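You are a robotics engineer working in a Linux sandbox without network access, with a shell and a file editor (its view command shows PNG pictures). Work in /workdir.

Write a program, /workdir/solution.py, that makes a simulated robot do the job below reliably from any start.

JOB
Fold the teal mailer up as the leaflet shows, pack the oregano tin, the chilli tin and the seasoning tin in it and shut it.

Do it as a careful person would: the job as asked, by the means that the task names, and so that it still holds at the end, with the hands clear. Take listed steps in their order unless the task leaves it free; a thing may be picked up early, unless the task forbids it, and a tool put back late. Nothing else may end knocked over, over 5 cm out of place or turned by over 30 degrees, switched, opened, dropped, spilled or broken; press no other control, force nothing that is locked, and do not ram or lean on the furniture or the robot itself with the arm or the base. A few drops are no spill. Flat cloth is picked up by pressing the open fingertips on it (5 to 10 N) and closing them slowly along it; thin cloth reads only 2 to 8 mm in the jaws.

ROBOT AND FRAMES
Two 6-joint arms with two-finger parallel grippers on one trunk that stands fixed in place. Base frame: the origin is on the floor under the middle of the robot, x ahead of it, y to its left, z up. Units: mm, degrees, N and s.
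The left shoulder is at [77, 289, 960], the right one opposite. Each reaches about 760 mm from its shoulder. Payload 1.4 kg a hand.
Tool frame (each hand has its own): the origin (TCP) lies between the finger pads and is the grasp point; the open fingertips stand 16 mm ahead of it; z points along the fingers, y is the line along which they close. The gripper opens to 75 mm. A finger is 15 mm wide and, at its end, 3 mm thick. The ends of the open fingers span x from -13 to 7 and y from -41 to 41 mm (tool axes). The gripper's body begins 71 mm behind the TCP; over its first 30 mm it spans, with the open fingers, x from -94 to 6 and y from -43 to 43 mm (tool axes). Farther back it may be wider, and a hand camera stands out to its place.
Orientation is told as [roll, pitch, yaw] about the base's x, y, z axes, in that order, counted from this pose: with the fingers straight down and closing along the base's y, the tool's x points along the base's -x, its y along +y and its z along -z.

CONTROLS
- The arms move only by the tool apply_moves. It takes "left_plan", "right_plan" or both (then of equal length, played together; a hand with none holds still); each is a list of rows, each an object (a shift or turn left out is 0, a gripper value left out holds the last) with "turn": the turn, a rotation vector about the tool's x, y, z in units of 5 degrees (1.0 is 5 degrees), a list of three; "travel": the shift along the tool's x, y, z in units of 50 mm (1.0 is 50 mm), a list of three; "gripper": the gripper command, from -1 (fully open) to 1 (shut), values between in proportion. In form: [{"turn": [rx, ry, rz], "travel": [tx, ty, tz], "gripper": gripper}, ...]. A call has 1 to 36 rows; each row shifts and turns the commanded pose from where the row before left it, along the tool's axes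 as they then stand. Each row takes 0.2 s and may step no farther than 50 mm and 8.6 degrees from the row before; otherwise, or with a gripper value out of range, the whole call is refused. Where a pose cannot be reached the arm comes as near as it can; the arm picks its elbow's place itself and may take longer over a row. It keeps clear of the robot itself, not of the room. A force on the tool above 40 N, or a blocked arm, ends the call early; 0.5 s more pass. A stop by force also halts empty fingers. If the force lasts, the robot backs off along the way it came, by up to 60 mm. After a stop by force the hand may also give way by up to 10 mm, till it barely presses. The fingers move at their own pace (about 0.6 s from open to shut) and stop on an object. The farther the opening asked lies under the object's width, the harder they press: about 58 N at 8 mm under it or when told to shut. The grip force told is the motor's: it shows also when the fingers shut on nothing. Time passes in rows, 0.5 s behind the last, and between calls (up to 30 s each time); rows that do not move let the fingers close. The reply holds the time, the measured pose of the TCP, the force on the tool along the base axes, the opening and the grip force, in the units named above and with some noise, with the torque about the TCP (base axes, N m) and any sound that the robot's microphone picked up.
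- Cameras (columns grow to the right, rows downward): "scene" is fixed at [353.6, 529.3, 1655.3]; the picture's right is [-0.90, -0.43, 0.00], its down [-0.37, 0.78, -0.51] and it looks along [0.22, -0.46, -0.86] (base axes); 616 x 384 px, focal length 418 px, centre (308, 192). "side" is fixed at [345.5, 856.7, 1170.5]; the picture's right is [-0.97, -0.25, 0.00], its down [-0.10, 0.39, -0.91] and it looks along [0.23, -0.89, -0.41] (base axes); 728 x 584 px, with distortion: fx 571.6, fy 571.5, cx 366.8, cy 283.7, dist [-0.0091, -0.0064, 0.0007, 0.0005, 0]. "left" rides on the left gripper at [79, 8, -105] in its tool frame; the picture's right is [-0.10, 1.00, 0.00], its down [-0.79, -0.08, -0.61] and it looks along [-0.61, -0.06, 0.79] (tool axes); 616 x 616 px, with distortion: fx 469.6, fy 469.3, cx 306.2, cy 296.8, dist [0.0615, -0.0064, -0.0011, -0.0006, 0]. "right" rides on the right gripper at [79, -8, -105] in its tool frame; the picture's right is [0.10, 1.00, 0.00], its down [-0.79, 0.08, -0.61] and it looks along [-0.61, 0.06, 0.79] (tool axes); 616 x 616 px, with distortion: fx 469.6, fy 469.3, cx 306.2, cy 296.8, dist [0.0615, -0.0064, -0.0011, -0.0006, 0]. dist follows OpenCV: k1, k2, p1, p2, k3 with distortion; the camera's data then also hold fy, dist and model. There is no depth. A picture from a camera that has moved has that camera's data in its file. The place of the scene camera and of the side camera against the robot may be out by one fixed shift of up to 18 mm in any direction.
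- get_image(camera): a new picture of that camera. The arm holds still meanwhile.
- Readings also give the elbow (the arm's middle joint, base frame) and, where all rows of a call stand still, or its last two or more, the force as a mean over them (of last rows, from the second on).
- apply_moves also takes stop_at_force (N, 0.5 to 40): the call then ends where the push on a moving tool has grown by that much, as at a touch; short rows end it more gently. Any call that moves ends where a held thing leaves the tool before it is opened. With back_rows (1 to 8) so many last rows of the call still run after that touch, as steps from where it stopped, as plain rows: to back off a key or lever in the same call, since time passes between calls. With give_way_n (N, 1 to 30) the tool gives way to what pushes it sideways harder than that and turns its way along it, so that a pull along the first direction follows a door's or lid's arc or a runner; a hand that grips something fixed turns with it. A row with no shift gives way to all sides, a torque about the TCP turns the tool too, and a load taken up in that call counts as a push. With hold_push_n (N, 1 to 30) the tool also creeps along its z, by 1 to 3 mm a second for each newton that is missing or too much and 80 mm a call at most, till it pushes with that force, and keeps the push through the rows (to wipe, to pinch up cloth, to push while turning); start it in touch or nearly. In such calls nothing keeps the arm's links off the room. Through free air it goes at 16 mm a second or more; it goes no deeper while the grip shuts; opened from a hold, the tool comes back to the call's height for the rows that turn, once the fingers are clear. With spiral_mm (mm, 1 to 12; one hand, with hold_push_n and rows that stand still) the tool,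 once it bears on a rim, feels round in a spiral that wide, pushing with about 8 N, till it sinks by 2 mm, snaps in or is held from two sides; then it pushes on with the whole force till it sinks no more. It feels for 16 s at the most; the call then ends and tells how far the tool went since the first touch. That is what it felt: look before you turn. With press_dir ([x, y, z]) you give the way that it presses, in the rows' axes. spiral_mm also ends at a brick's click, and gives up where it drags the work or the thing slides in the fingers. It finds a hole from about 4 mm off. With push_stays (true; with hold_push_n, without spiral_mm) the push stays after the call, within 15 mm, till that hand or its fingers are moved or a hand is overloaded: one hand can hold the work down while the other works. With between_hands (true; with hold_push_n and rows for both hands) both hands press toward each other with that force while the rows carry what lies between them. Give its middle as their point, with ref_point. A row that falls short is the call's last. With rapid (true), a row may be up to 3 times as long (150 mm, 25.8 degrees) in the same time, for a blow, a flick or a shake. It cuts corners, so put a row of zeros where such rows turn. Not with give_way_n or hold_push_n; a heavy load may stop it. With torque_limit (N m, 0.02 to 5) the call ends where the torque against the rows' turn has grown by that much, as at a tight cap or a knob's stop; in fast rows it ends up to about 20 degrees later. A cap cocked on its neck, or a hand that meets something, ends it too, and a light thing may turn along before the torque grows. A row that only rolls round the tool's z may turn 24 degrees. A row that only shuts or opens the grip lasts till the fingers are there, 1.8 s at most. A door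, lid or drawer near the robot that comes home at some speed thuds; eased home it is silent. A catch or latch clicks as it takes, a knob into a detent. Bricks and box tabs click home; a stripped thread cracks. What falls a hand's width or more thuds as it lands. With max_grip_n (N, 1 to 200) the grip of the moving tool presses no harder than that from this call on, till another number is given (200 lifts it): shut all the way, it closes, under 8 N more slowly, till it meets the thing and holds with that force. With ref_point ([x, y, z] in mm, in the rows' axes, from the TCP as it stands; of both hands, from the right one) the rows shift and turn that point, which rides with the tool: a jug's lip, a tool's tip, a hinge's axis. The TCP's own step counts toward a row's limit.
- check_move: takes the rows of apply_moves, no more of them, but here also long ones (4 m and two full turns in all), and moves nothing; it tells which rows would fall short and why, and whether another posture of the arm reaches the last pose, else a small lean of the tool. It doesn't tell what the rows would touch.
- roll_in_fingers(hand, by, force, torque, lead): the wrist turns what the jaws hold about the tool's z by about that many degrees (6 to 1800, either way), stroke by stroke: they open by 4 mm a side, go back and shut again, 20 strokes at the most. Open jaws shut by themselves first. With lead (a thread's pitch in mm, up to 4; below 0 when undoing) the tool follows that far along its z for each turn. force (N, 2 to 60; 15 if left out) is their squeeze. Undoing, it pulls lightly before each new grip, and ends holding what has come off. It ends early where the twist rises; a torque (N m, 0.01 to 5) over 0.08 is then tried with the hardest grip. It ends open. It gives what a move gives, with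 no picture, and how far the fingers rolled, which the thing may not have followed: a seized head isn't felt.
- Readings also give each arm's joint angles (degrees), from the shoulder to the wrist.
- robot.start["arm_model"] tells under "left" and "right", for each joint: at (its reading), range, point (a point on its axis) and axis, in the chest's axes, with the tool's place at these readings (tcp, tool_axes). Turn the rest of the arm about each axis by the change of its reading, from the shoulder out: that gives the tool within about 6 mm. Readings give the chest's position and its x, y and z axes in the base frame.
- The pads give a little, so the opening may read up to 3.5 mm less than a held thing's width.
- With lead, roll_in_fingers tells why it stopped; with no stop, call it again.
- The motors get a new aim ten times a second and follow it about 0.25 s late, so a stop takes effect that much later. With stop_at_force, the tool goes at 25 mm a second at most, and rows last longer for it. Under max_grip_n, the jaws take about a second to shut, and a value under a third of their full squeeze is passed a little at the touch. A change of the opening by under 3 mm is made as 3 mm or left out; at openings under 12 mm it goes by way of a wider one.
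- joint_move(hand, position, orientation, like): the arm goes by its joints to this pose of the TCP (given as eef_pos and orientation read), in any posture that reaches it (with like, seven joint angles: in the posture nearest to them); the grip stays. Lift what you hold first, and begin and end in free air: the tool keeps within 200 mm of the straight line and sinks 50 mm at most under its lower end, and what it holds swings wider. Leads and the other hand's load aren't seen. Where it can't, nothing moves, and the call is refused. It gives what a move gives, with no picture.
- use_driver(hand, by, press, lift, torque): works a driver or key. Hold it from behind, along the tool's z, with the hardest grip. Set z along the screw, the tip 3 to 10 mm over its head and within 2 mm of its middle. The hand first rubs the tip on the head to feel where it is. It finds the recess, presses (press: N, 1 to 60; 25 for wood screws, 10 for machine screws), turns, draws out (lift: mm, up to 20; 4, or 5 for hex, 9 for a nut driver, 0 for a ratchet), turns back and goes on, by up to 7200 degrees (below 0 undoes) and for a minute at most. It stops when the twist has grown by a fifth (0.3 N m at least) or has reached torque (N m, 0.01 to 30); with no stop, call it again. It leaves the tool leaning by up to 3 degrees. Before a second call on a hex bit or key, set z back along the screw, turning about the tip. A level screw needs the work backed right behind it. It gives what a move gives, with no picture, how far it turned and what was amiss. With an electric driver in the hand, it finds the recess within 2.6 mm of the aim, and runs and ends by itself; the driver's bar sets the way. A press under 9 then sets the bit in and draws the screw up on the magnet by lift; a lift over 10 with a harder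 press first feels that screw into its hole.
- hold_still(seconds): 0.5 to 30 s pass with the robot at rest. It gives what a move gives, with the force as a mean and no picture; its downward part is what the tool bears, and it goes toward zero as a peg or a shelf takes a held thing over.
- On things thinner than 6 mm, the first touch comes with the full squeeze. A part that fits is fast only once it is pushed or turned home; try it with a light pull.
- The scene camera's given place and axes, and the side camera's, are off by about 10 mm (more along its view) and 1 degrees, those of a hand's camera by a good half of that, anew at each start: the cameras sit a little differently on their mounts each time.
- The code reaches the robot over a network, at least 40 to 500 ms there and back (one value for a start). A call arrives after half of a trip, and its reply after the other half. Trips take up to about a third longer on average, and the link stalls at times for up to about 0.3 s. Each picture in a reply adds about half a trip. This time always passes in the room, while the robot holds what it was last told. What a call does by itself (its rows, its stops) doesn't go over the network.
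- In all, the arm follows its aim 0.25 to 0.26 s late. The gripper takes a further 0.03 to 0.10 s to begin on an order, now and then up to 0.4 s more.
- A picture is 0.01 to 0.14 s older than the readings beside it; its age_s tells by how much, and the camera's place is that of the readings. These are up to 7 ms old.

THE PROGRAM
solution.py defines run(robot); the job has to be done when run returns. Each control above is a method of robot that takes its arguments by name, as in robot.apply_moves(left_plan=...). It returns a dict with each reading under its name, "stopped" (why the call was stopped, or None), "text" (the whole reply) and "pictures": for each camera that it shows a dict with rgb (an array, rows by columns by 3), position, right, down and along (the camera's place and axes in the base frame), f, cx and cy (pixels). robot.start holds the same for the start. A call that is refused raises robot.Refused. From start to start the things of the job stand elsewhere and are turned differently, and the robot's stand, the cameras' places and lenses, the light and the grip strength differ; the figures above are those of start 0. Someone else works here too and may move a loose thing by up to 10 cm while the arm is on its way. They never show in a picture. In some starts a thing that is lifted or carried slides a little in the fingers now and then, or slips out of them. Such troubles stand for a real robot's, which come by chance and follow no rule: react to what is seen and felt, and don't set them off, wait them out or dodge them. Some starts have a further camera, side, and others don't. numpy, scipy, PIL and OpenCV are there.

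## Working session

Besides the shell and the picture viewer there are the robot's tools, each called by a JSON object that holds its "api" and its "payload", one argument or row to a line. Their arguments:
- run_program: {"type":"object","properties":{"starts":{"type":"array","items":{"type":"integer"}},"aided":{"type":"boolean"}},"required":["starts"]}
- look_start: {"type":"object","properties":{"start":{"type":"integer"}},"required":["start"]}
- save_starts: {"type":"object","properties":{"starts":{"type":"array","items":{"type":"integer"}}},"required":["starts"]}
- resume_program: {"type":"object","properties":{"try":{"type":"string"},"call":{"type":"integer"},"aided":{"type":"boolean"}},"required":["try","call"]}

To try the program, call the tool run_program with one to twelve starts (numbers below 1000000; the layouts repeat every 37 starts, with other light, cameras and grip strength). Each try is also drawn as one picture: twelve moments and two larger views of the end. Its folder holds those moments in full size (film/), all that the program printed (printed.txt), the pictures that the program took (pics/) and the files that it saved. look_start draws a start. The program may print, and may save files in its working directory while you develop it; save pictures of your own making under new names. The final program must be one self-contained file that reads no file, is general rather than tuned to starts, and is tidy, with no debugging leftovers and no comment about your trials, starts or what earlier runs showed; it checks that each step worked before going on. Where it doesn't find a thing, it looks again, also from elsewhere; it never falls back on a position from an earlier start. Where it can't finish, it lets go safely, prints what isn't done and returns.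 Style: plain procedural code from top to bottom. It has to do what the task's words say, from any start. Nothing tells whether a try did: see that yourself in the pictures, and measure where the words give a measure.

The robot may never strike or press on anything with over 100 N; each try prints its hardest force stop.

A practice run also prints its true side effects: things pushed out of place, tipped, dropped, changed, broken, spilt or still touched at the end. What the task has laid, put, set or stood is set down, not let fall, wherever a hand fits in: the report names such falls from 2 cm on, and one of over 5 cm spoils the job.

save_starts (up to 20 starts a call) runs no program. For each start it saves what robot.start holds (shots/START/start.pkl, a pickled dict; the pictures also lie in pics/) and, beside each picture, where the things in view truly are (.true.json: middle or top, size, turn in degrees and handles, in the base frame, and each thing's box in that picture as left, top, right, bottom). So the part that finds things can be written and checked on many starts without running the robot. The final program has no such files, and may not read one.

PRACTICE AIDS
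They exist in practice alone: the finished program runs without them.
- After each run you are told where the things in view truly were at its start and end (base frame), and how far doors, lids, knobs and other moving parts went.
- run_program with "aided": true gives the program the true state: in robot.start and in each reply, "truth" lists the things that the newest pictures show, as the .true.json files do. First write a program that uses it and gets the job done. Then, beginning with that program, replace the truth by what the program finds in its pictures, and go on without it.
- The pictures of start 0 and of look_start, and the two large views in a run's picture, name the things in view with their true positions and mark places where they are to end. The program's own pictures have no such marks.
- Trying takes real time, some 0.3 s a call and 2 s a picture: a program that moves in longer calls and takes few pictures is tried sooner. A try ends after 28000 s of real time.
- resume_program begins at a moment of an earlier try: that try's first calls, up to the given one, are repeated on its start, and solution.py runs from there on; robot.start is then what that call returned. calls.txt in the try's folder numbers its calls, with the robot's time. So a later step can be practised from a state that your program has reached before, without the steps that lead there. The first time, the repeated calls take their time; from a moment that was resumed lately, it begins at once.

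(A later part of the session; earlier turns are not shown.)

```bash
cd /workdir && cat src/a_base.py src/c_motion.py && cat exp/e9.py
```

```text
"""Folds a roll-end mailer from its flat blank, packs three tins into it and shuts it.

Lengths are in mm and angles in degrees.  The mailer's frame has its origin on the table under the middle of the
floor, X to the right side wall and Y to the lid.
"""
import cv2
import numpy as np
from scipy.ndimage import map_coordinates
from scipy.optimize import least_squares

HANDS = ('left', 'right')
SIDE = {'left': 1, 'right': -1}
OTHER = {'left': 'right', 'right': 'left'}
OPEN, SHUT = -1., 1.
S = {}


class GiveUp(Exception):
    """A step did not work and cannot be repeated."""


# ---------------------------------------------------------------- geometry

def A(*values):
    return np.array(values, float)


X, Y, Z = np.eye(3)


def unit(v):
    return np.array(v, float) / np.linalg.norm(v, axis=-1, keepdims=True)


def sin(angle):
    return np.sin(np.radians(angle))


def cos(angle):
    return np.cos(np.radians(angle))


def atan(y, x):
    return np.degrees(np.arctan2(y, x))


def wrap(angle):
    return (angle + 180) % 360 - 180


def turn(vector):
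    """The rotation matrix of a rotation vector."""
    return cv2.Rodrigues(np.radians(np.array(vector, float)))[0]


def turn_of(R):
    """The rotation vector of a rotation matrix."""
    axis = A(R[2, 1] - R[1, 2], R[0, 2] - R[2, 0], R[1, 0] - R[0, 1]) / 2
    size = np.linalg.norm(axis)
    return axis / max(size, 1e-12) * atan(size, (np.trace(R) - 1) / 2)


def Rx(angle):
    return turn([angle, 0, 0])


def Ry(angle):
    return turn([0, angle, 0])


def Rz(angle):
    return turn([0, 0, angle])


def tool_axes(fingers, camera):
    """The tool's axes with the fingers pointing one way and the camera as far as can be toward another."""
    z = unit(fingers)
    x = unit(camera - z * (camera * z).sum(-1, keepdims=True))
    return np.stack([x, np.cross(z, x), z], -1)


def lean(toward, angle):
    """Straight down, tipped by an angle toward a level direction."""
    return -Z * cos(angle) + unit(toward) * sin(angle)


# ---------------------------------------------------------------- the arms

JOINT_RANGE = np.array([[-148, 173], [-88, 118], [2, 175], [-88, 88], [2, 178], [-118, 118]], float)
FLANGE = np.array([[0., 0, 1], [0, 1, 0], [-1, 0, 0]])
WRIST_TO_TCP = A(44, 0, 166.3)
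TIP = A(.5, 0, 16)
STIFFNESS = A(80, 80, 80, 12, 15, 15)
MASSES = A(1.4, 1., .45, .4, .7)
# What may be off in an arm: its joints' zeros, gains and sag, its foot's shift and tilt, its camera's shift and tilt.
ERROR_MEAN = np.r_[np.zeros(12), 0, .04, .08, .5, .5, .1, np.zeros(12)]
ERROR_SIZE = np.r_[.4, .6, .6, 3, 2, 2, [.012] * 6, .01, .05, .1, .4, .6, .2, 25, 25, 15, .6, .8, 4, 9, 7, 9, .7, .7, .7]


def shoulder(hand):
    return A(60, 300 * SIDE[hand], 960)


def forward(hand, q):
    """The TCP's pose at these joint angles, and a point and the axis of each joint."""
    s = SIDE[hand]
    R = Rz(-s * q[0])
    points = [shoulder(hand), shoulder(hand) + 20 * R[:, 0]]
    for angle, link in ((q[1], (0, 0, 264)), (q[2] - 90, (245, 0, 60)), (q[3], (74, 0, 0))):
        R = R @ Ry(angle)
        points.append(points[-1] + R @ link)
    T = R @ Rz(s * (q[4] - 90)) @ Rx(-s * q[5]) @ FLANGE
    axes = [-s * Z, R[:, 1], R[:, 1], R[:, 1], s * R[:, 2], -s * T[:, 2]]
    return points[-1] + T @ WRIST_TO_TCP, T, np.array(points + points[-1:]), np.array(axes)


def inverse(hand, p, R):
    """The joint angles of TCP poses, and how far they stay from the arm's limits."""
    s = SIDE[hand]
    w, U = p - R @ WRIST_TO_TCP - shoulder(hand), R @ FLANGE.T
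    pan = atan(w[..., 1], w[..., 0])
    ahead = cos(pan) * U[..., 0, 0] + sin(pan) * U[..., 1, 0]
    across = cos(pan)[..., None] * U[..., 1, :] - sin(pan)[..., None] * U[..., 0, :]
    acos = lambda c: np.degrees(np.arccos(np.clip(c, -1, 1)))
    yaw, pitch, roll = 90 - acos(across[..., 0]), atan(-U[..., 2, 0], ahead), atan(-across[..., 2], across[..., 1])
    out, up = np.hypot(w[..., 0], w[..., 1]) - 20 - 74 * cos(pitch), w[..., 2] + 74 * sin(pitch)
    upper, fore, span = 264., np.hypot(245, 60), np.hypot(out, up)
    lift = atan(out, up) - acos((upper ** 2 + span ** 2 - fore ** 2) / (2 * upper * span))
    elbow = acos((span ** 2 - upper ** 2 - fore ** 2) / (2 * upper * fore)) + atan(60, 245)
    q = np.stack([-s * pan, lift, elbow, pitch - lift - elbow + 90, 90 + s * yaw, -s * roll], -1)
    return q, np.minimum(np.minimum(q - JOINT_RANGE[:, 0], JOINT_RANGE[:, 1] - q).min(-1), (upper + fore - span) / 2)


def posture(hand, p, R):
    """The joint angles of a TCP pose and the torques that gravity puts on the joints there."""
    q = inverse(hand, p, R)[0]
    _, T, points, axes = forward(hand, q)
    centres = np.array([(points[1] + points[2]) / 2, (points[2] + points[3]) / 2, points[3], points[4], points[4] + T @ (5, 0, 60)])
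    moments = [MASSES[k:] @ (centres[k:] - point) for k, point in zip((0, 0, 1, 2, 4, 4), points)]
    return q, np.cross(axes, moments)[:, 2] * 9.81e-3


def erring_pose(hand, q, torques, error):
    """Where an arm with these errors truly holds its TCP."""
    p, R = forward(hand, q + error[:6] + error[6:12] * (q - (30, 30, 100, 30, 90, 0)) - error[12:18] * torques)[:2]
    tilt = turn(error[21:24])
    return shoulder(hand) + error[18:21] + tilt @ (p - shoulder(hand)), tilt @ R


def true_pose(hand, p, R):
    """Where the TCP truly is when it reads p and R."""
    q, torques = posture(hand, p, R)
    p0, R0 = forward(hand, q)[:2]
    p1, R1 = erring_pose(hand, q, torques, S['error'][hand])
    return p + p1 - p0, R1 @ R0.T @ R


def reading_for(hand, p, R):
    """What the TCP has to read in order to be at p and R."""
    aim, axes = p, R
    for _ in range(3):
        got, got_axes = true_pose(hand, aim, axes)
        aim, axes = aim + p - got, R @ got_axes.T @ axes
    return aim, axes


def reading(hand, reply=None):
    reply = reply or S['reply']
    roll, pitch, yaw = reply[hand + '_orientation']
    return A(*reply[hand + '_eef_pos']), Rz(yaw) @ Ry(pitch) @ Rx(roll) @ np.diag([-1., 1, -1])


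# ---------------------------------------------------------------- moving

# Points of a hand, in the tool's frame: camera, gripper body and wrist.
HAND_POINTS = np.array([[104, -20, -105], [104, 20, -105], [79, 0, -85], [79, 0, -125], [-94, -45, -62], [-94, 45, -62],
                        [6, -58, -71], [6, 58, -71], [-80, 0, -170], [-8, 0, -170], [-44, 40, -170], [-44, -40, -170]], float)


def mailer_frame(place=None):
    x, y, yaw = S['place'] if place is None else place
    return A(x, y, TABLE), Rz(yaw)


def in_room(point, axes, at=TIP, place=None):
    """The TCP pose that puts the tool's point 'at' on a point of the mailer's frame."""
    origin, F = mailer_frame(place)
    return origin + F @ (np.array(point, float) - axes @ at), F @ axes


def tip_now(hand, at=TIP):
    """Where a point of the tool is now, and the tool's axes, in the mailer's frame."""
    origin, F = mailer_frame()
    p, R = true_pose(hand, *reading(hand))
    return F.T @ (p + R @ at - origin), F.T @ R


def margin(hand, p, R):
    """How much room a TCP pose leaves to the arm's limits, the robot's body and the table; below 0 it is not to be had."""
    points = p[..., None, :] + HAND_POINTS @ np.swapaxes(R, -1, -2)
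    body = np.maximum(points[..., 0] - 168, 800 - points[..., 2]) / 2
    return np.minimum(inverse(hand, p, R)[1], np.minimum(body, (points[..., 2] - TABLE - 5) * 2).min(-1))


def move(plans, step=25., swing=6., **options):
    """Plays lists of (position, axes, grip[, rows]) in the room's frame, one list a hand, all in step."""
    rows, aims = {h: [] for h in plans}, {h: [] for h in plans}
    last = {h: S['aim'][h] for h in plans}
    for k in range(max(map(len, plans.values()))):
        goals = {h: plan[min(k, len(plan) - 1)] for h, plan in plans.items()}
        ends = {h: reading_for(h, *goal[:2]) for h, goal in goals.items()}
        count = max(max(np.linalg.norm(ends[h][0] - last[h][0]) / step, np.linalg.norm(turn_of(last[h][1].T @ ends[h][1])) / swing,
                        *goals[h][3:], 1) for h in plans)
        count = int(np.ceil(count - 1e-6))
        for h in plans:
            p, R = last[h]
            shift, spin = (ends[h][0] - p) / count, turn_of(R.T @ ends[h][1]) / count
            for _ in range(count):
                rows[h].append({'travel': (R.T @ shift / 50).tolist(), 'turn': (spin / 5).tolist()})
                if goals[h][2] is not None:
                    rows[h][-1]['gripper'] = float(goals[h][2])
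                p, R = p + shift, R @ turn(spin)
                aims[h].append((p, R))
            last[h] = ends[h]
    total = len(rows[next(iter(plans))])
    size = int(np.ceil(total / np.ceil(total / 36)))
    for first in range(0, total, size):
        reply = S['reply'] = S['robot'].apply_moves(**{h + '_plan': rows[h][first:first + size] for h in plans}, **options)
        S['heard'] += reply['text']
        short = [h for h in plans if reply['stopped'] or h + ' hand out of reach' in reply['text']]
        for h in plans:
            S['aim'][h] = reading(h) if h in short else aims[h][min(first + size, total) - 1]
        if short:
            return False
    return True


def bearing(hand, p, R, force, at=TIP):
    """The pose to aim at so that the soft joints, held up at p and R, push with a force at a point of the tool."""
    q = inverse(hand, p, R)[0]
    p0, R0, points, axes = forward(hand, q)
    p1, R1 = forward(hand, q + np.degrees(np.cross(axes, (p0 + R0 @ at - points) / 1000) @ force / STIFFNESS))[:2]
    return p + p1 - p0, R1 @ R0.T @ R


def step_to(point, axes, grip=None, rows=1, force=(0, 0, 0), at=TIP):
    """A waypoint in the mailer's frame: where the tool's point 'at' goes, and the force it is to push with there."""
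    return {'point': np.array(point, float), 'axes': axes, 'grip': grip, 'rows': rows, 'force': np.array(force, float), 'at': at}


def sweep(plans, **options):
    """Moves the hands through their waypoints, in step."""
    F = mailer_frame()[1]
    return move({h: [(*bearing(h, *in_room(w['point'], w['axes'], w['at']), F @ w['force'], w['at']), w['grip'], w['rows'])
                     for w in plan] for h, plan in plans.items()}, **options)


def hover(hand, point, axes, grip=SHUT, at=TIP):
    return fly(hand, *in_room(point, axes, at), grip)


def by_joints(hand, start, end, count=6):
    """Poses on the way from one pose to another with the tip on a straight line and the wrist's joints turning evenly."""
    (p0, R0), (p1, R1) = start, end
    q0, q1 = inverse(hand, p0, R0)[0], inverse(hand, p1, R1)[0]
    return [(p0 + (p1 - p0) * k / count, forward(hand, q0 + (q1 - q0) * k / count)[1]) for k in range(1, count)] + [end]


def fly(hand, p, R, grip=None):
    """Goes straight to a pose through free air, once more from where the hand reads if it did not get there."""
    for _ in range(3):
        start = true_pose(hand, *S['aim'][hand])
        count = int(max(np.linalg.norm(p - start[0]) / 40, np.linalg.norm(turn_of(start[1].T @ R)) / 7)) + 1
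        move({hand: [(*pose, grip) for pose in by_joints(hand, start, (p, R), count)]}, step=48., swing=8.3)
        S['aim'][hand], aim = reading(hand), S['aim'][hand]
        there, axes = true_pose(hand, *reading(hand))
        if np.linalg.norm(there - p) < 6 and np.linalg.norm(turn_of(axes.T @ R)) < 3:
            S['aim'][hand] = aim
            return True
    return False


def park(hand, grip=None):
    """Takes a hand out of the way, to its own side."""
    s = SIDE[hand]
    return fly(hand, A(300, 40 + 440 * s, TABLE + 200), tool_axes(lean(X, 15), -X), grip)


# ---------------------------------------------------------------- looking

def snap(camera):
    """A new view: the picture, where its camera truly is, and how far that may be off."""
    pic = colours(dict(S['robot'].get_image(camera=camera)['pictures'][camera]))
    if camera not in HANDS:
        return (pic, *S['fixed'].get(camera, (*camera_pose(pic), (15., 1.5))))
    eye, axes = camera_pose(pic)
    pic['mount'] = S['mount'][camera]
    R = axes @ pic['mount'][1].T
    pic['reading'] = eye - R @ pic['mount'][0], R
    return (pic, *mounted(pic, true_pose(camera, *pic['reading']), S['error'][camera]), (1., .25))


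def mounted(pic, pose, error):
    """The pose of a hand's camera when the TCP has this pose."""
    p, R = pose
    return p + R @ (pic['mount'][0] + error[24:27]), R @ turn(error[27:30]) @ pic['mount'][1]


def fingertip_pixel(pics, error):
    """Where the end of the shut fingers stands out against the card, or None."""
    u, v = np.int32(pixels(pics[0], tip_in_camera(pics[0], error)))
    finger = np.mean([~pic['card'][v - 25:v + 30, u - 30:u + 31] for pic in pics], 0) > .7
    rows = np.flatnonzero(finger.sum(1) >= 4)
    if len(pics) < 5 or not len(rows) or not 3 < rows[0] < 45:
        return None
    return A(u - 30 + np.nonzero(finger[rows[0] + 1:rows[0] + 5])[1].mean(), v - 25 + rows[0] - .5)


def tip_in_camera(pic, error):
    eye, axes = mounted(pic, (np.zeros(3), np.eye(3)), error)
    return (A(4.8, 0, 15.5) - eye) @ axes


def solve_arm(hand, shots):
    """The arm's errors that best explain where its camera was found in pictures of the blank, and what is left over."""
    pics = [pic for pic, _ in shots]
    postures = [posture(hand, *pic['reading']) for pic in pics]
    weights = [np.linalg.inv(np.linalg.cholesky(fit['cov'][3:, 3:] + np.diag([.5] * 3 + [.1] * 3) ** 2)) for _, fit in shots]
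    tip = fingertip_pixel(pics, S['error'][hand])

    def residuals(error):
        parts = []
        for (pic, fit), (q, torques), weight in zip(shots, postures, weights):
            eye, axes = mounted(pic, erring_pose(hand, q, torques, error), error)
            parts.append(weight @ np.r_[fit['cameras'][0][0] - eye, turn_of(fit['cameras'][0][1] @ axes.T)])
        if tip is not None:
            parts.append(pixels(pics[0], tip_in_camera(pics[0], error)) - tip)
        return np.r_[np.concatenate(parts), (error - ERROR_MEAN) / ERROR_SIZE]

    result = least_squares(residuals, S['error'][hand], x_scale=ERROR_SIZE, loss='soft_l1', f_scale=2., max_nfev=8)
    return result.x, np.sqrt((result.fun[:6 * len(shots)].reshape(-1, 6) ** 2).mean(1))


def camera_from_blank(view, spread):
    """Fits a camera's pose to the flat blank at its known place; None if the picture does not bear that out."""
    pic, eye, axes, _ = view
    best = fit_mailer([(pic, eye, axes, spread)], S['place'], {}, slack=(.01, .01), reaches=(30, 20, 12, 7, 4, 3))
    if best['good'] < .75 * best['seen']:
        _, x, y, yaw = match_blank([view], S['place'][:2], 70, S['place'][2] + np.arange(-10, 11, 2), 4.)
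        back = Rz(S['place'][2] - yaw)
        moved = (pic, mailer_frame()[0] + back @ (eye - A(x, y, TABLE)), back @ axes, spread)
        best = max(best, fit_mailer([moved], S['place'], {}, slack=(.01, .01), reaches=(20, 12, 7, 4, 3, 3)), key=lambda f: f['score'])
    return best if best['good'] > max(60, .7 * best['seen']) else None


def calibration_poses(hand, count):
    """Poses over the blank, as unlike each other as the arm allows, from which the camera sees much of its rim."""
    random = np.random.default_rng(0)
    origin, F = mailer_frame()
    toward = unit((origin - shoulder(hand)) * (1, 1, 0))
    pool = []
    for _ in range(2500):
        p = origin + A(*random.uniform(-170, 170, 2), random.uniform(65, 170))
        R = tool_axes(lean(Rz(random.uniform(-180, 180)) @ X, random.uniform(0, 45)), Rz(random.uniform(-110, 110)) @ -toward)
        eye, sight = p + R @ (79, 0, -105), R @ (-.45, 0, .89)
        spot = F.T @ (eye + sight * (TABLE - eye[2]) / min(sight[2], -.01) - origin)
        points = p + HAND_POINTS @ R.T
        if sight[2] < -.6 and abs(spot[0]) < 150 and -70 < spot[1] < 200 and points[:, 0].max() < origin[0] + 190 \
                and points[:, 2].min() > TABLE + 60 and margin(hand, p, R) > 12:
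            pool.append((p, R, inverse(hand, p, R)[0] * (2, 2, 1.5, 1, 1.3, .7)))
    if len(pool) < count:
        raise GiveUp('the %s hand cannot look at the blank' % hand)
    chosen = [max(pool, key=lambda c: c[0][2] - 150 * (c[1] @ (-.45, 0, .89))[2])]
    while len(chosen) < count:
        chosen.append(max(pool, key=lambda c: min(np.linalg.norm(c[2] - d[2]) for d in chosen)))
    tour = [chosen.pop(0)]
    while chosen:
        tour.append(chosen.pop(int(np.argmin([np.linalg.norm(c[2] - tour[-1][2]) for c in chosen]))))
    return [pose[:2] for pose in tour]


def calibrate(hand, count=12):
    """Learns how the arm and its camera are off by looking at the flat blank from many sides."""
    shots = []
    for pose in calibration_poses(hand, count):
        fly(hand, *pose, SHUT)
        view = snap(hand)
        fit = camera_from_blank(view, (25., 5.) if len(shots) < 3 else (12., 4.))
        if fit:
            shots.append((view[0], fit))
            S['error'][hand], misfit = solve_arm(hand, shots)
            LOG('cal', hand, fit['good'], fit['seen'], misfit.round(1))
        else:
            LOG('cal', hand, 'no fit')
    return len(shots) >= .7 * count and (misfit > 2.5).sum() <= 1


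def begin(robot):
    S.clear()
    S.update(robot=robot, reply=robot.start, heard='', fixed={}, angles={}, error={h: ERROR_MEAN.copy() for h in HANDS},
             aim={h: reading(h, robot.start) for h in HANDS}, mount={})
    for hand in HANDS:
        if hand in robot.start.get('pictures', {}):
            (p, R), (eye, axes) = reading(hand), camera_pose(robot.start['pictures'][hand])
            S['mount'][hand] = R.T @ (eye - p), R.T @ axes


def look(cameras, free={}, slack=(8., 3.)):
    """Takes new pictures and corrects the mailer's place and the free creases by them."""
    views = [snap(camera) for camera in cameras]
    fit = fit_mailer(views, S['place'], S['angles'], free, slack)
    SEEN(views, fit)
    if fit['good'] > max(25, .5 * fit['seen']):
        S['place'], S['angles'] = fit['place'], fit['angles']
        return fit
    return None


def hold(hand, x, y, axes, force=12):
    """Presses the mailer on the table with the shut fingertips."""
    hover(hand, (x, y, 50), axes)
    sweep({hand: [step_to((x, y, 9), axes), step_to((x, y, 2), axes, rows=2), step_to((x, y, 2), axes, rows=4, force=-force * Z)]})


def chain(b, l, r, x, off=0.):
    return A(x, 59 + 63 * cos(b) + r * cos(b + l) + off * sin(b + l), 63 * sin(b) + r * sin(b + l) - off * cos(b + l))


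def run(robot):
    load_state(robot, '/workdir/runs/022_start12/state_placed.pkl', 80); DBG['quiet'] = 1
    n = unit([-.33, .945, 0]); t = np.cross(Z, n); e = A(-104, 223.1, 0)
    def note(tag):
        T = {k: DBG['T'].get(k, {'now': 0})['now'] for k in ('back', 'lid', 'wL')}
        p, Rn = tip_now('left', at); R_, t_ = panel_poses({'back': T['back'], 'lid': T['lid'], 'wing L': T['wL']})['wing L']
        d = R_.T @ (p - (R_ @ (e - 1.45 * Z) + t_))
        LOG('%s: t%.1f n%.1f up%.1f |' % (tag, d @ t, d @ n, d[2]), *['%.1f' % v for v in T.values()], '| rot', turn_of(R_.T @ Rn @ R.T))
        return d[2] < 6
    for grip, a, f, rows in ((OPEN, 6, 5, 1), (OPEN, 14, 5, 1), (OPEN, 6, 9, 1)):
        LOG('---', grip, a, f)
        R = tool_axes(lean(-n, a), t); at = TIP if grip == SHUT else TIP + A(0, 38.5 * np.sign(R[:, 1] @ n), 0)
        hover('left', e + 8 * n + 60 * Z, R, grip, at); look(['left'])
        sweep({'left': [step_to(e + 8 * n + 8 * Z, R, at=at), step_to(e + 8 * n, R, rows=3, force=-2 * Z, at=at), step_to(e + 2 * n, R, rows=6, force=-2 * Z - f * n, at=at)]}); note('load')
        for b in (3, 5, 7, 9, 11, 13, 15, 18, 21, 24, 27, 30):
            T = Rx(1.7 * b)
            sweep({'left': [step_to(chain(b, .7 * b, 101, -104) + 2 * T @ n, T @ R, rows=rows, force=-f * T @ n, at=at)]})
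            if not note(b): break
        sweep({'left': [step_to(chain(b, .7 * b, 101, -104) + 25 * n, R, rows=3, at=at)]})
        if DBG['T'].get('back', {'now': 0})['now'] > 1: break
    save_state('a')
```

```bash
cd /workdir && cat src/b_vision.py && cat src/x_debug.py && cat src/d_place.py && cat tools/lg.sh tools/mk.sh
```

```text
# ---------------------------------------------------------------- the mailer and how it is seen

CARD = 2.9
TABLE = 740.

def mirrored(half):
    return half + [(-x, y) for x, y in reversed(half)]

# name: (parent, a point of the crease, crease axis, outline), in the flat blank's own frame
PANELS = {
    'floor': (None, (0, 0), (1, 0), [(98.3, -59), (98.3, 59), (-98.3, 59), (-98.3, -59)]),
    'front': ('floor', (0, -59), (-1, 0), mirrored([(4, -111.8), (8, -114.5), (11, -122), (95.6, -122), (95.6, -59)])),
    'back': ('floor', (0, 59), (1, 0), mirrored([(95.6, 59), (95.6, 122)])),
    'lid': ('back', (0, 122), (1, 0), mirrored([(87, 122), (87, 236.2)])),
    'tuck': ('lid', (0, 236.2), (1, 0), mirrored([(82, 236.2), (82, 272), (79.5, 282), (72, 289.5), (62, 292)])),
}
for _side, _s in (('R', 1), ('L', -1)):
    for _name, _parent, _x, _outline in (
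            ('front ear', 'front', 95, [(95, -120), (125, -118), (150, -104), (150, -64), (148, -62), (95, -62)]),
            ('back ear', 'back', 95, [(95, 62), (148, 62), (150, 64), (150, 104), (125, 118), (95, 120)]),
            ('outer', 'floor', 98.3, [(98.3, -60.5), (161.4, -60.5), (161.4, 60.5), (98.3, 60.5)]),
            ('top', 'outer ' + _side, 161.4, [(161.4, -56.5), (168, -56.5), (168, 56.5), (161.4, 56.5)]),
            ('inner', 'top ' + _side, 168, [(168, -56.3), (229.5, -53.5), (229.5, 53.5), (168, 56.3)]),
            ('wing', 'lid', 87, [(87, 124), (100, 127.5), (110, 133), (120, 142), (130, 155), (140.5, 173),
                                 (140.5, 210.5), (87, 229)])):
        PANELS[_name + ' ' + _side] = (_parent, (_s * _x, 0), (0, -_s), [(_s * x, y) for x, y in _outline][::_s])
SLOTS = [[(x - 2.2, y - 12), (x - 2.2, y + 12), (x + 2.2, y + 12), (x + 2.2, y - 12)]
         for x in (-91.7, 91.7) for y in (-31, 31)]


def edge_samples(name, spacing=5.):
    """Points along a panel's rim, their outward normals, and whether the rim is cut there or a crease."""
    creases = [(A(*v[1]), A(*v[2])) for k, v in PANELS.items() if v[0] and name in (k, v[0])]
    others = [np.float32(v[3]) for k, v in PANELS.items() if k == PANELS[name][0] or v[0] == name]
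    points, normals, cut = [], [], []
    for loop in [PANELS[name][3]] + (SLOTS if name == 'floor' else []):
        for a, b in zip(np.array(loop, float), np.roll(np.array(loop, float), -1, 0)):
            count = max(1, int(np.linalg.norm(b - a) / spacing))
            normal = unit([b[1] - a[1], a[0] - b[0]])
            for k in range(count):
                p = a + (b - a) * (k + .5) / count
                points.append([*p, 0])
                normals.append([*normal, 0])
                cut.append(all(cv2.pointPolygonTest(o, tuple(p + .4 * normal), False) < 0 for o in others))
    return np.array(points), np.array(normals), np.array(cut)


EDGES = {name: edge_samples(name) for name in PANELS}


def panel_poses(angles):
    """Each panel's turn and shift, from its middle plane in the flat blank to the mailer's frame."""
    poses = {}
    for name, (parent, point, axis, _) in PANELS.items():
        if parent is None:
            poses[name] = (np.eye(3), A(0, 0, CARD / 2))
        else:
            R, t = poses[parent]
            fold = turn(A(*axis, 0) * angles.get(name, 0.))
            poses[name] = (R @ fold, t + R @ (A(*point, 0) - fold @ A(*point, 0)))
    return poses


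def pixels(pic, P):
    """Pixels of points given in the camera's axes."""
    z = np.maximum(P[..., 2], 1.)
    x, y = P[..., 0] / z, P[..., 1] / z
    k1, k2, p1, p2, k3 = pic.get('dist', np.zeros(5))
    r2 = np.minimum(x * x + y * y, 2.)
    d = 1 + r2 * (k1 + r2 * (k2 + r2 * k3))
    u = x * d + 2 * p1 * x * y + p2 * (r2 + 2 * x * x)
    v = y * d + 2 * p2 * x * y + p1 * (r2 + 2 * y * y)
    return np.stack([pic['f'] * u + pic['cx'], pic.get('fy', pic['f']) * v + pic['cy']], -1)


def rays(pic, uv):
    """Directions of pixels in the camera's axes."""
    K = np.array([[pic['f'], 0, pic['cx']], [0, pic.get('fy', pic['f']), pic['cy']], [0, 0, 1]])
    xy = cv2.undistortPoints(np.array(uv, float).reshape(-1, 1, 2), K, np.array(pic.get('dist', np.zeros(5)), float))
    return np.c_[xy.reshape(-1, 2), np.ones(len(xy))]


def camera_pose(pic):
    u, _, v = np.linalg.svd(np.array([pic['right'], pic['down'], pic['along']], float).T)
    return A(*pic['position']), u @ v


def colours(pic):
    """Adds to a picture how teal each pixel is, and masks of the card and of the robot's dark parts."""
    if 'teal' not in pic:
        rgb = cv2.GaussianBlur(np.array(pic['rgb'], np.float32), (0, 0), .7)
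        r, g, b = rgb[..., 0], rgb[..., 1], rgb[..., 2]
        pic['teal'] = np.minimum(g, b * 1.15) - r
        pic['light'] = g
        pic['card'] = (pic['teal'] > .27 * g + 3) & (b < 1.45 * g)
        grey = (rgb.max(2) - rgb.min(2) < .3 * g + 8) & ~pic['card']
        dark = grey & (g < .6 * np.percentile(g, 85))
        pic['robot'] = cv2.morphologyEx(dark.astype(np.uint8), cv2.MORPH_OPEN, np.ones((7, 7), np.uint8))
    return pic


def first_hit(poses, eye, points):
    """For the rays from the eye through the points: how far along (1 is the point) they first meet card, and which panel."""
    best, which = np.full(len(points), np.inf), np.full(len(points), -1)
    for index, (name, (R, t)) in enumerate(poses.items()):
        e, d = (eye - t) @ R, (points - eye) @ R
        s = (np.sign(e[2]) * CARD / 2 - e[2]) / np.where(abs(d[:, 2]) < 1e-9, 1e-9, d[:, 2])
        x, y = e[0] + s * d[:, 0], e[1] + s * d[:, 1]
        inside = np.zeros(len(points), bool)
        outline = PANELS[name][3]
        for (x0, y0), (x1, y1) in zip(outline, outline[1:] + outline[:1]):
            if y0 != y1:
                inside ^= ((y0 > y) != (y1 > y)) & (x < x0 + (y - y0) * (x1 - x0) / (y1 - y0))
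        hit = inside & (s > 0) & (s < best)
        best[hit], which[hit] = s[hit], index
    return best, which


def visible_edges(pic, eye, axes, angles):
    """Rim points of the faces that the camera sees, and where they and their outward normals fall in the picture."""
    poses = panel_poses(angles)
    local, index, world, out, cut, facing = [], [], [], [], [], []
    for k, (name, (R, t)) in enumerate(poses.items()):
        p, n, c = EDGES[name]
        side = np.sign((eye - t) @ R[:, 2])
        p = p + A(0, 0, side * CARD / 2)
        w = p @ R.T + t
        local.append(p), index.append(np.full(len(p), k)), world.append(w), out.append(n @ R.T), cut.append(c)
        facing.append(abs((eye - w) @ R[:, 2]) / np.linalg.norm(eye - w, axis=1))
    local, index, world, out, cut, facing = map(np.concatenate, (local, index, world, out, cut, facing))
    along = np.cross(out, np.array([R[:, 2] for R, _ in poses.values()])[index])
    C = (world - eye) @ axes
    uv = pixels(pic, C)
    tangent = pixels(pic, C + along @ axes) - uv
    normal = tangent[:, ::-1] * (1, -1) / np.maximum(np.linalg.norm(tangent, axis=1, keepdims=True), 1e-6)
    normal *= np.sign(((pixels(pic, C + out @ axes) - uv) * normal).sum(1))[:, None]
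    h, w = pic['rgb'].shape[:2]
    keep = (C[:, 2] > 30) & (facing > .12) & (uv > 4).all(1) & (uv < (w - 5, h - 5)).all(1)
    keep &= (abs(C[:, :2]) < 1.1 * C[:, 2:]).all(1) & (np.linalg.norm(tangent, axis=1) > .2 * pic['f'] / C[:, 2])
    local, index, world, out, cut, uv, normal, C = (a[keep] for a in (local, index, world, out, cut, uv, normal, C))
    shift = (np.c_[normal, np.zeros(len(uv))] * C[:, 2:] / pic['f']) @ axes.T
    seen = (first_hit(poses, eye, world - 1.5 * shift)[1] == index) & (first_hit(poses, eye, world + 3 * shift)[0] > .97)
    behind = first_hit(poses, eye, world + (3 + 1.2 * CARD * pic['f'] / C[:, 2:]) * shift)[1] >= 0
    rim = ((eye - world) * out).sum(1) / np.linalg.norm(eye - world, axis=1) * CARD * pic['f'] / C[:, 2]
    use = seen & np.where(cut, ~behind | (rim > 1.), ~behind & (rim < 0))
    return {'local': local[use], 'index': index[use], 'uv': uv[use], 'normal': normal[use]}


def find_edges(pic, edges, reach):
    """For each rim point, how far along its normal the teal ends in the picture, and whether that was seen."""
    s = np.arange(-reach - 3, reach + 3.1, .5)
    at = edges['uv'][:, None] + s[None, :, None] * edges['normal'][:, None]
    take = lambda key, order: map_coordinates(pic[key], [at[..., 1], at[..., 0]], order=order, mode='nearest')
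    teal, light, robot = take('teal', 1), take('light', 1), take('robot', 0)
    drop = teal[:, 4:-8] - teal[:, 8:-4]
    inner, level = teal[:, 1:-11], light[:, 1:-11]
    outer = np.minimum(teal[:, 9:-3], teal[:, 11:-1])
    good = (inner > .22 * level + 2) & (outer < .6 * inner) & (robot[:, 12:] == 0) & (robot[:, :-12] == 0) & (robot[:, 9:-3] == 0)
    score = np.where(good, np.minimum(drop / np.maximum(inner, 1), .6) + .001 * drop, 0) * np.exp(-.5 * (s[6:-6] / reach) ** 2)
    k = score.argmax(1)
    rows = np.arange(len(k))
    found = score[rows, k] > .15
    window = np.clip(k[:, None] + 6 + np.arange(-5, 6), 0, len(s) - 1)
    profile = np.clip(teal[rows[:, None], window] / np.maximum(inner[rows, k], 1)[:, None], 0, 1)
    profile = np.minimum.accumulate(profile, axis=1)
    floor = profile[:, -1:]
    width = ((profile - floor) / np.maximum(1 - floor, .2)).sum(1)
    hidden = robot[:, len(s) // 2 - 6:len(s) // 2 + 7].any(1)
    return s[k + 6] + (width - 5.5) * .5, found, hidden


def fit_mailer(views, place, angles, free={}, slack=(8., 3.), reaches=(20, 12, 7, 4, 3)):
    """Fits the mailer's place, its free creases and a small error of each camera to the card's edges in the views.

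    A view is a picture with the camera's place, its axes and how far they may be off.  free and slack tell how far
    each crease and the mailer's place and turn may be off.
    """
    names = list(free)
    shared = 3 + len(names)
    sigma = np.r_[slack[0], slack[0], slack[1], [free[n] for n in names], np.repeat([s for v in views for s in v[3]], 3)]

    def folded(x):
        return {**angles, **{n: angles.get(n, 0.) + d for n, d in zip(names, x[3:])}}

    def camera(x, k):
        own, F = x[shared + 6 * k:][:6], Rz(place[2] + x[2])
        return F.T @ (views[k][1] + own[:3] - A(*(place[:2] + x[:2]), TABLE)), F.T @ turn(own[3:]) @ views[k][2]

    def project(x, edges):
        poses = list(panel_poses(folded(x)).values())
        turns, shifts = np.array([p[0] for p in poses]), np.array([p[1] for p in poses])
        along = []
        for k, e in enumerate(edges):
            eye, axes = camera(x, k)
            points = np.einsum('nij,nj->ni', turns[e['index']], e['local']) + shifts[e['index']]
            along.append((pixels(views[k][0], (points - eye) @ axes) * e['normal']).sum(1))
        return np.concatenate(along)

    x = np.zeros(len(sigma))
    for reach in reaches:
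        edges = [visible_edges(colours(v[0]), *camera(x, k), folded(x)) for k, v in enumerate(views)]
        offset, found, hidden = map(np.concatenate, zip(*[find_edges(v[0], e, reach) for v, e in zip(views, edges)]))
        base = project(x, edges)
        J = np.array([(project(x + .02 * d, edges) - base) / .02 for d in np.eye(len(x))]).T
        step = np.zeros(len(x))
        for scale in (.5, .35, .25, .2, .2):
            weight = found / (1 + ((offset - J @ step) / (scale * reach)) ** 2) ** 2 / (1.5 + .15 * reach) ** 2
            H = J.T @ (J * weight[:, None]) + np.diag(sigma ** -2.)
            step = np.linalg.solve(H, J.T @ (weight * offset) - x / sigma ** 2)
        x = x + step
    good = found & (abs(offset - J @ step) < 1.5)
    seen = good | ~hidden
    index = np.concatenate([e['index'] for e in edges])
    cov = np.linalg.inv(H)
    doubt = np.sqrt(np.diag(cov))
    return {'place': place + x[:3], 'angles': folded(x), 'cov': cov, 'place doubt': doubt[:3], 'doubt': dict(zip(names, doubt[3:])),
            'cameras': [(v[1] + x[shared + 6 * k:][:3], turn(x[shared + 6 * k + 3:][:3]) @ v[2]) for k, v in enumerate(views)],
            'good': int(good.sum()), 'seen': int(seen.sum()), 'score': good.sum() - .7 * (seen & ~good).sum(),
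            'counts': {n: (int(good[index == k].sum()), int(seen[index == k].sum())) for k, n in enumerate(PANELS)}}


def top_view(pic, eye, axes, layer, centre, half, cell, height, fill=0.):
    """A layer of the picture laid out on a level plane: rows run along y, columns along x."""
    steps = np.arange(-half, half + cell / 2, cell)
    x, y = np.meshgrid(centre[0] + steps, centre[1] + steps)
    C = (np.stack([x, y, np.full_like(x, height)], -1) - eye) @ axes
    uv = np.where((abs(C[..., :2]) < 1.1 * C[..., 2:]).all(-1)[..., None], pixels(pic, C), -9).astype(np.float32)
    return cv2.remap(np.float32(layer), uv[..., 0], uv[..., 1], cv2.INTER_LINEAR, borderValue=fill)


def match_blank(views, centre, reach, yaws, cell=5.):
    """The place and turn at which the flat blank's outline best covers the teal in the views."""
    half = int(320 / cell)
    evidence = 0
    for pic, eye, axes, _ in views:
        rgb = np.float32(colours(pic)['rgb'])
        layer = pic['card'] * 1. - (rgb[..., 0] > rgb[..., 2] * 1.08 + 3) - .15 * (~pic['card'] & (pic['robot'] == 0))
        evidence = evidence + top_view(pic, eye, axes, layer, centre, (half + int(reach / cell)) * cell, cell, TABLE + CARD)
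    best = (-np.inf,)
    for yaw in yaws:
        shape = np.zeros((2 * half + 1,) * 2, np.uint8)
        for _, _, _, outline in PANELS.values():
            cv2.fillPoly(shape, [np.int32(np.round((np.array(outline) @ Rz(yaw)[:2, :2].T / cell + half) * 16))], 1, shift=4)
        ring = cv2.dilate(shape, np.ones((11, 11), np.uint8)) - shape
        score = cv2.matchTemplate(evidence, np.float32(shape), cv2.TM_CCORR) - cv2.matchTemplate(np.maximum(evidence, -.3), np.float32(ring), cv2.TM_CCORR)
        row, col = np.unravel_index(score.argmax(), score.shape)
        best = max(best, (score.max() / shape.sum(), centre[0] + (col - int(reach / cell)) * cell, centre[1] + (row - int(reach / cell)) * cell, yaw))
    return best


import pickle, os, json
np.set_printoptions(precision=1, suppress=True, linewidth=220)
_LOG = open('log.txt', 'w')
DBG = {'n': 0, 'T': {}, 'pic': 0}
def LOG(*a): print(*a, file=_LOG, flush=True)
SHORT = {'front wall': 'front', 'back wall': 'back', 'lid': 'lid', 'tuck flap': 'tuck'}
for _w, _c in (('right', 'R'), ('left', 'L')):
    SHORT.update({_w + ' front ear': 'fe' + _c, _w + ' back ear': 'be' + _c, _w + ' outer wall': 'out' + _c, _w + ' wall top': 'top' + _c,
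                  _w + ' inner wall': 'in' + _c, _w + ' lid wing': 'w' + _c, _w + ' wing': 'w' + _c})
def truth_line():
    T = DBG['T']; m = T.get('')
    if m is None: return ''
    return 'M%s y%.0f t%.0f ' % (np.int32(m['centre']), m['yaw'], m['tilt']) + ' '.join('%s%s%.0f' % (n, '=' if t['n'] == DBG['n'] else '~', t['now']) for n, t in sorted(T.items()) if 'now' in t and abs(t['now']) > 1.5)
class Spy:
    def __init__(self, robot):
        self.r = robot; self.start = robot.start; self.Refused = robot.Refused; self.note(robot.start)
    def note(self, r):
        for t in r.get('truth', []):
            n = t['name'].replace('teal mailer', '').strip(); DBG['T'][SHORT.get(n, n)] = dict(t, n=DBG['n'])
    def __getattr__(self, name):
        def call(**k):
            r = getattr(self.r, name)(**k)
            DBG['n'] += 1; self.note(r)
            if name == 'apply_moves':
                for h in HANDS:
                    p, R = S['aim'][h]
                    for row in k.get(h + '_plan', []): p, R = p + R @ A(*row['travel']) * 50, R @ turn(A(*row['turn']) * 5)
                    DBG.setdefault('rec', []).append((DBG['n'], h, h + '_plan' in k, p, R, {a: b for a, b in r.items() if a.startswith(h)}, r['stopped']))
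                pickle.dump(DBG['rec'], open('rec.pkl', 'wb'))
            if name == 'apply_moves' and 'place' in S and not DBG.get('quiet'):
                F = mailer_frame()[1]; out = []; old = S['reply']; S['reply'] = r
                for h in HANDS:
                    if h + '_plan' in k: out.append('%s%s F%s w%.0f' % (h[0].upper(), tip_now(h, DBG.get('at', TIP))[0], (F.T @ A(*r[h + '_force'])).round(0), r[h + '_width']))
                S['reply'] = old
                bad = ' '.join(l for l in r['text'].split('\n') if 'reach' in l or 'stopped' in l or 'sound' in l or 'heard' in l or 'click' in l)
                LOG('#%d t%.0f' % (DBG['n'], r['time']), *out, '|', truth_line(), bad[:200])
            return r
        return call
def overlay(view, fit=None, k=0, text=''):
    pic, eye, axes, _ = view
    im = np.ascontiguousarray(pic['rgb'][:, :, ::-1]).copy()
    place, angles = (fit['place'], fit['angles']) if fit else (S['place'], S['angles'])
    if fit: eye, axes = fit['cameras'][k]
    o, F = mailer_frame(place)
    e = visible_edges(pic, F.T @ (eye - o), F.T @ axes, angles); off, found, hidden = find_edges(pic, e, 3)
    for uv, of, f, hd in zip(e['uv'], off, found, hidden):
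        cv2.circle(im, tuple(np.int32(uv * 16)), 22, (0, 255, 0) if f and abs(of) < 1.5 else (255, 128, 0) if hd else (0, 0, 255), -1, cv2.LINE_AA, 4)
    cv2.putText(im, text, (4, im.shape[0] - 8), 0, .55, (0, 0, 0), 3); cv2.putText(im, text, (4, im.shape[0] - 8), 0, .55, (255, 255, 255), 1)
    return im
def save_state(tag):
    pickle.dump({k: v for k, v in S.items() if k not in ('robot', 'reply')}, open('state_%s.pkl' % tag, 'wb')); LOG('STATE', tag, 'call', DBG['n'])
def load_state(robot, path, n=0):
    DBG['n'] = n; begin(Spy(robot)); S.update(pickle.load(open(path, 'rb')))
    if 'pose' in vars(robot): robot.pose = dict(S['aim']); DBG['follow'] = 1
def show(*cams):
    for c in cams: S['robot'].get_image(camera=c)
    LOG('#%d pic' % DBG['n'], cams, truth_line())
def SEEN(views, fit):
    for k, v in enumerate(views):
        cv2.imwrite('fit_%03d_%d.jpg' % (DBG['n'], k), overlay(v, fit, k, '#%d %d/%d' % (DBG['n'], fit['good'], fit['seen'])))
    o, F = mailer_frame()
    LOG('#%d look %d/%d moved' % (DBG['n'], fit['good'], fit['seen']), np.r_[(F.T @ A(*(fit['place'] - S['place'])[:2], 0))[:2], fit['place'][2] - S['place'][2]], 'sd', fit['place doubt'],
        ' '.join('%s=%.0f(%.1f)' % (n, fit['angles'][n], d) for n, d in fit['doubt'].items()), '|', truth_line())
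def regauge():
    shift = np.mean([S['error'][h][18:20] for h in HANDS], 0)
    for h in HANDS: S['error'][h][18:20] -= shift
    S['place'][:2] -= shift
def refind(cams):
    views = [snap(c) for c in cams]
    _, x, y, yaw = match_blank(views, S['place'][:2], 60, S['place'][2] + np.arange(-30, 31, 2), 4.)
    fit = fit_mailer(views, A(x, y, yaw), S['angles']); SEEN(views, fit); S['place'] = fit['place']
def truth_room(tray, leaflet, edge):
    n = int(2 * GRID[1] / CELL) + 1; free = np.ones((n, n), np.uint8)
    P = lambda xy: np.int32((xy - GRID[0] + GRID[1]) / CELL)
    cv2.fillPoly(free, [P(placed(A(*tray), np.array([[60, 125], [60, -125], [-60, -125], [-60, 125.]])))], 0)
    free[:, P(A(leaflet, 0))[0]:] = 0; free[:, :P(A(100, 0))[0]] = 0; free[P(A(0, 560))[1]:] = 0
    S['room'] = cv2.distanceTransform(free, cv2.DIST_L2, 5) * CELL; S['edge'] = edge
def overview(hand='left'):
    c = placed(S['place'], A(0, 50)[None])[0]
    out = unit(np.r_[c - shoulder(hand)[:2], 0]); R = tool_axes(lean(out, 25), -out)
    fly(hand, np.r_[c, TABLE + 190], R, SHUT); refind([hand])


# ---------------------------------------------------------------- moving the mailer about

CELL = 5.
GRID = A(500, 80), 600


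def room_at(xy):
    """How far points of the table are from anything that stands on it."""
    index = np.int32(np.clip(np.round((xy[..., :2] - GRID[0] + GRID[1]) / CELL), 0, len(S['room']) - 1))
    return S['room'][index[..., 1], index[..., 0]]


def placed(places, points):
    """Where points of the mailer's frame lie on the table for each of many places."""
    c, s = cos(places[..., 2:]), sin(places[..., 2:])
    return np.stack([places[..., :1] + c * points[..., 0] - s * points[..., 1], places[..., 1:2] + s * points[..., 0] + c * points[..., 1]], -1)


def card_points(angles, every=3):
    """Points along the rims of all panels, in the mailer's frame."""
    return np.concatenate([EDGES[name][0][::every] @ R.T + t for name, (R, t) in panel_poses(angles).items()])


def room_for(places, points):
    """How much room the mailer has at each of many places, to other things and to the table's edge."""
    return np.minimum(room_at(placed(places, points)).min(-1), places[..., 0] - S['edge'] - 60)


def apart(places, goal):
    return np.hypot(*(places[..., :2] - goal[:2]).T).T + 2.2 * abs(wrap(places[..., 2] - goal[2]))


def pushes():
    """Pushes on the flat blank's rim: the point, its outward normal, and the blank's places on the way, in its own frame."""
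    points, normals, cut = (np.concatenate([EDGES[name][k][1::3] for name in PANELS]) for k in range(3))
    outlines = [np.float32(panel[3]) for panel in PANELS.values()]
    outside = lambda p: -max(cv2.pointPolygonTest(outline, tuple(p), True) for outline in outlines)
    centre, radius = A(0, 48), 135.
    found = []
    for point, normal in zip(points[cut, :2], normals[cut, :2]):
        if outside(point + 24 * normal) > 22 and all(abs(outside(point + 8 * normal + s * normal[::-1] * (1, -1)) - 8) < 1.5 for s in (-9, 9)):
            for slant in (-25, 0, 25):
                force, arm = -Rz(slant)[:2, :2] @ normal, point - centre
                spin = (arm[0] * force[1] - arm[1] * force[0]) / radius ** 2 + 1e-7
                speed = np.linalg.norm(force + spin * A(-arm[1], arm[0]))
                pivot = centre + A(-force[1], force[0]) / spin
                yaws = np.degrees(spin / speed) * np.arange(0, 201, 20.)
                found.append((point, normal, np.array([[*(pivot - Rz(yaw)[:2, :2] @ pivot), yaw] for yaw in yaws])))
    return map(np.array, zip(*found))


def pushing_pose(hand, places, point, normal, side, off=4., height=0.):
    """The TCP poses with the shut fingers' flat side at a point of the rim, leaning along the rim where the reach needs it."""
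    level = lambda xy: np.concatenate([xy, 0 * xy[..., :1]], -1)
    tip = level(placed(places, (point + off * normal)[..., None, :])[..., 0, :]) + (TABLE + height) * Z
    out = level(placed(places * (0, 0, 1), normal[..., None, :])[..., 0, :])
    along, arm = np.cross(Z, out), level((tip - shoulder(hand))[..., :2])
    far = np.clip((np.linalg.norm(arm, axis=-1, keepdims=True) - 420) / 250, 0, .35)
    R = tool_axes(-Z - .12 * out + far * along * (along * unit(arm)).sum(-1, keepdims=True), side * along)
    return tip - R @ TIP, R


def best_push(goal):
    """The first of up to three pushes that bring the flat blank nearest to a place."""
    points, normals, ways = pushes()
    rim = card_points({}, 4)
    least = min(8, room_for(S['place'], rim))
    beam, best = [(S['place'], None, 0.)], (apart(S['place'], goal), None)
    for depth in range(3):
        ends = []
        for place, first, spent in beam:
            places = np.dstack([placed(place, ways[..., :2].reshape(-1, 2)).reshape(*ways.shape[:2], 2), place[2] + ways[..., 2]])
            fine = room_for(places, rim) >= least
            for hand, side in ((h, s) for h in HANDS for s in (1, -1)):
                p, R = pushing_pose(hand, places, points[:, None], normals[:, None], side, 10.)
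                able = fine & (room_at(p) > 25) & (p[..., 0] > S['edge'] + 8) & (margin(hand, p, R) > 6)
                costs = np.where(np.minimum.accumulate(able, 1), apart(places, goal), np.inf)
                costs = costs[:, 1:] + spent + 12 + .6 * np.arange(len(ways[0]) - 1)
                for k in np.argsort(costs, None)[:100]:
                    i, j = np.unravel_index(k, costs.shape)
                    ends.append((costs[i, j], places[i, j + 1], first or (hand, points[i], normals[i], side, places[i, :j + 2]), spent + 12 + .6 * j))
        beam = []
        for cost, place, first, spent in sorted(ends, key=lambda end: end[0]):
            if cost < best[0]:
                best = cost, first
            if np.isfinite(cost) and len(beam) < 14 and all(apart(place, other[0]) > 45 for other in beam):
                beam.append((place, first, spent))
    return best[1]


def push(hand, point, normal, side, way):
    """Pushes the flat blank by its rim with the shut fingertips, which slide lightly on the table."""
    def pose(place, off, height, press=0., drag=0.):
        force = -press * Z - drag * Rz(place[2]) @ A(*normal, 0)
        return (*bearing(hand, *pushing_pose(hand, place, point, normal, side, off, height), force), SHUT)

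    fly(hand, *pose(way[0], 12, 50)[:2], SHUT)
    move({hand: [pose(way[0], 12, 8), (*pose(way[0], 12, 0, 2), 3)] + [(*pose(place, 3, 0, 2, 2), 2) for place in way]
          + [(*pose(way[-1], 12, 3), 3), pose(way[-1], 18, 60)]})
    S['place'] = way[-1]
#!/bin/bash
D=$(ls -d /workdir/runs/* | sort -V | tail -1); echo $D
cut -c1-260 $D/log.txt | sed -E 's/M\[[^]]*\] y[-0-9]* t0//; s/ +/ /g; s/\[ /[/g; s/\. / /g; s/\.\]/]/g' | tail -${1:-80}; tail -5 $D/printed.txt | cut -c1-250
#!/bin/bash
cd /workdir; cat src/[a-w]_*.py src/x_debug.py $1 > solution.py; python3 -m py_compile solution.py
```

{"api": "resume_program", "payload": {
  "try": "runs/023_start12",
  "call": 80,
  "aided": true
}}

```text
start 12: the program ran to its end; ended at 226 s after 33 calls; force stops 0; side effects: gift is still touched; picture: runs/025_start12/film.png
truly, at the start (base frame, mm): teal mailer middle [379.0, 58.0, 741.0], turned -66.0 degrees; oregano tin middle [316.0, -319.0, 753.0], turned -66.0 degrees; teal mailer inside top [383.0, 60.0, 743.0], turned -66.0 degrees; chilli tin middle [390.0, -296.0, 753.0], turned -83.0 degrees; seasoning tin middle [465.0, -273.0, 753.0], turned -69.0 degrees; teal mailer front wall middle [297.0, 21.0, 741.0], turned to 0.0 degrees (shut 90.0, open 0.0); teal mailer left front ear middle [248.0, 132.0, 741.0], turned to -0.0 degrees (shut 90.0, open 0.0); teal mailer left outer wall middle [326.0, 177.0, 741.0], turned to -0.0 degrees (shut 90.0, open 0.0); teal mailer right front ear middle [348.0, -89.0, 741.0], turned to -0.0 degrees (shut 90.0, open 0.0); teal mailer left wall top middle [312.0, 209.0, 741.0], turned to 0.0 degrees (shut 90.0, open 0.0); narrow packing tray middle [390.0, -296.0, 745.0], turned -73.0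 degrees; teal mailer right outer wall middle [433.0, -60.0, 741.0], turned to -0.0 degrees (shut 90.0, open 0.0); teal mailer back wall middle [462.0, 96.0, 741.0], turned to -0.0 degrees (shut 90.0, open 0.0); teal mailer left inner wall middle [297.0, 240.0, 741.0], turned to 0.0 degrees (shut 90.0, open 0.0); teal mailer left back ear middle [411.0, 206.0, 741.0], turned to 0.0 degrees (shut 90.0, open 0.0); teal mailer right wall top middle [447.0, -92.0, 741.0], turned to 0.0 degrees (shut 90.0, open 0.0)
truly, at the end (base frame, mm): teal mailer middle [414.0, 142.0, 741.0], turned -19.0 degrees; oregano tin middle [316.0, -319.0, 753.0], turned -66.0 degrees; teal mailer inside top [416.0, 146.0, 743.0], turned -19.0 degrees; chilli tin middle [390.0, -296.0, 753.0], turned -83.0 degrees; seasoning tin middle [465.0, -273.0, 753.0], turned -69.0 degrees; teal mailer front wall middle [385.0, 57.0, 742.0], turned to 0.2 degrees (shut 90.0, open 0.0); teal mailer left lid wing middle [369.0, 348.0, 745.0], turned to 1.0 degrees (shut 90.0, open 0.0); teal mailer left outer wall middle [291.0, 184.0, 742.0], turned to 0.0 degrees (shut 90.0, open 0.0); teal mailer left front ear middle [271.0, 97.0, 742.0], turned to 0.0 degrees (shut 90.0, open 0.0); teal mailer back wall middle [444.0, 228.0, 742.0], turned to 1.4 degrees (shut 90.0, open 0.0); teal mailer lid middle [473.0, 312.0, 745.0], turned to 0.5 degrees (shut 90.0, open 0.0); teal mailer left back ear middle [329.0, 266.0, 742.0], turned to -0.0 degrees (shut 90.0, open 0.0); teal mailer left wall top middle [258.0, 196.0, 742.0], turned to -0.0 degrees (shut 90.0, open 0.0); teal mailer right front ear middle [500.0, 18.0, 742.0], turned to 0.0 degrees (shut 90.0, open 0.0); teal mailer tuck flap middle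 [501.0, 392.0, 748.0], turned to 0.2 degrees (shut 90.0, open 0.0); teal mailer right outer wall middle [537.0, 100.0, 742.0], turned to 0.0 degrees (shut 90.0, open 0.0)
truly, parts that move: teal mailer front wall turns from 90 (shut) to 0 (open) degrees: 0 at the start, 0 to 0.2 on the way, 0.2 at the end; teal mailer left front ear turns from 90 (shut) to 0 (open) degrees: -0 at the start, -0 to -0 on the way, 0 at the end; teal mailer left outer wall turns from 90 (shut) to 0 (open) degrees: -0 at the start, -0 to -0 on the way, 0 at the end; teal mailer right front ear turns from 90 (shut) to 0 (open) degrees: -0 at the start, -0 to -0 on the way, 0 at the end; teal mailer left wall top turns from 90 (shut) to 0 (open) degrees: 0 at the start, 0 to 0 on the way, -0 at the end; teal mailer right outer wall turns from 90 (shut) to 0 (open) degrees: -0 at the start, -0 to -0 on the way, 0 at the end; teal mailer back wall turns from 90 (shut) to 0 (open) degrees: -0 at the start, -0 to 16.1 on the way, 1.4 at the end; teal mailer left inner wall turns from 90 (shut) to 0 (open) degrees: 0 at the start, 0 to 0 on the way, -0 at the end
```

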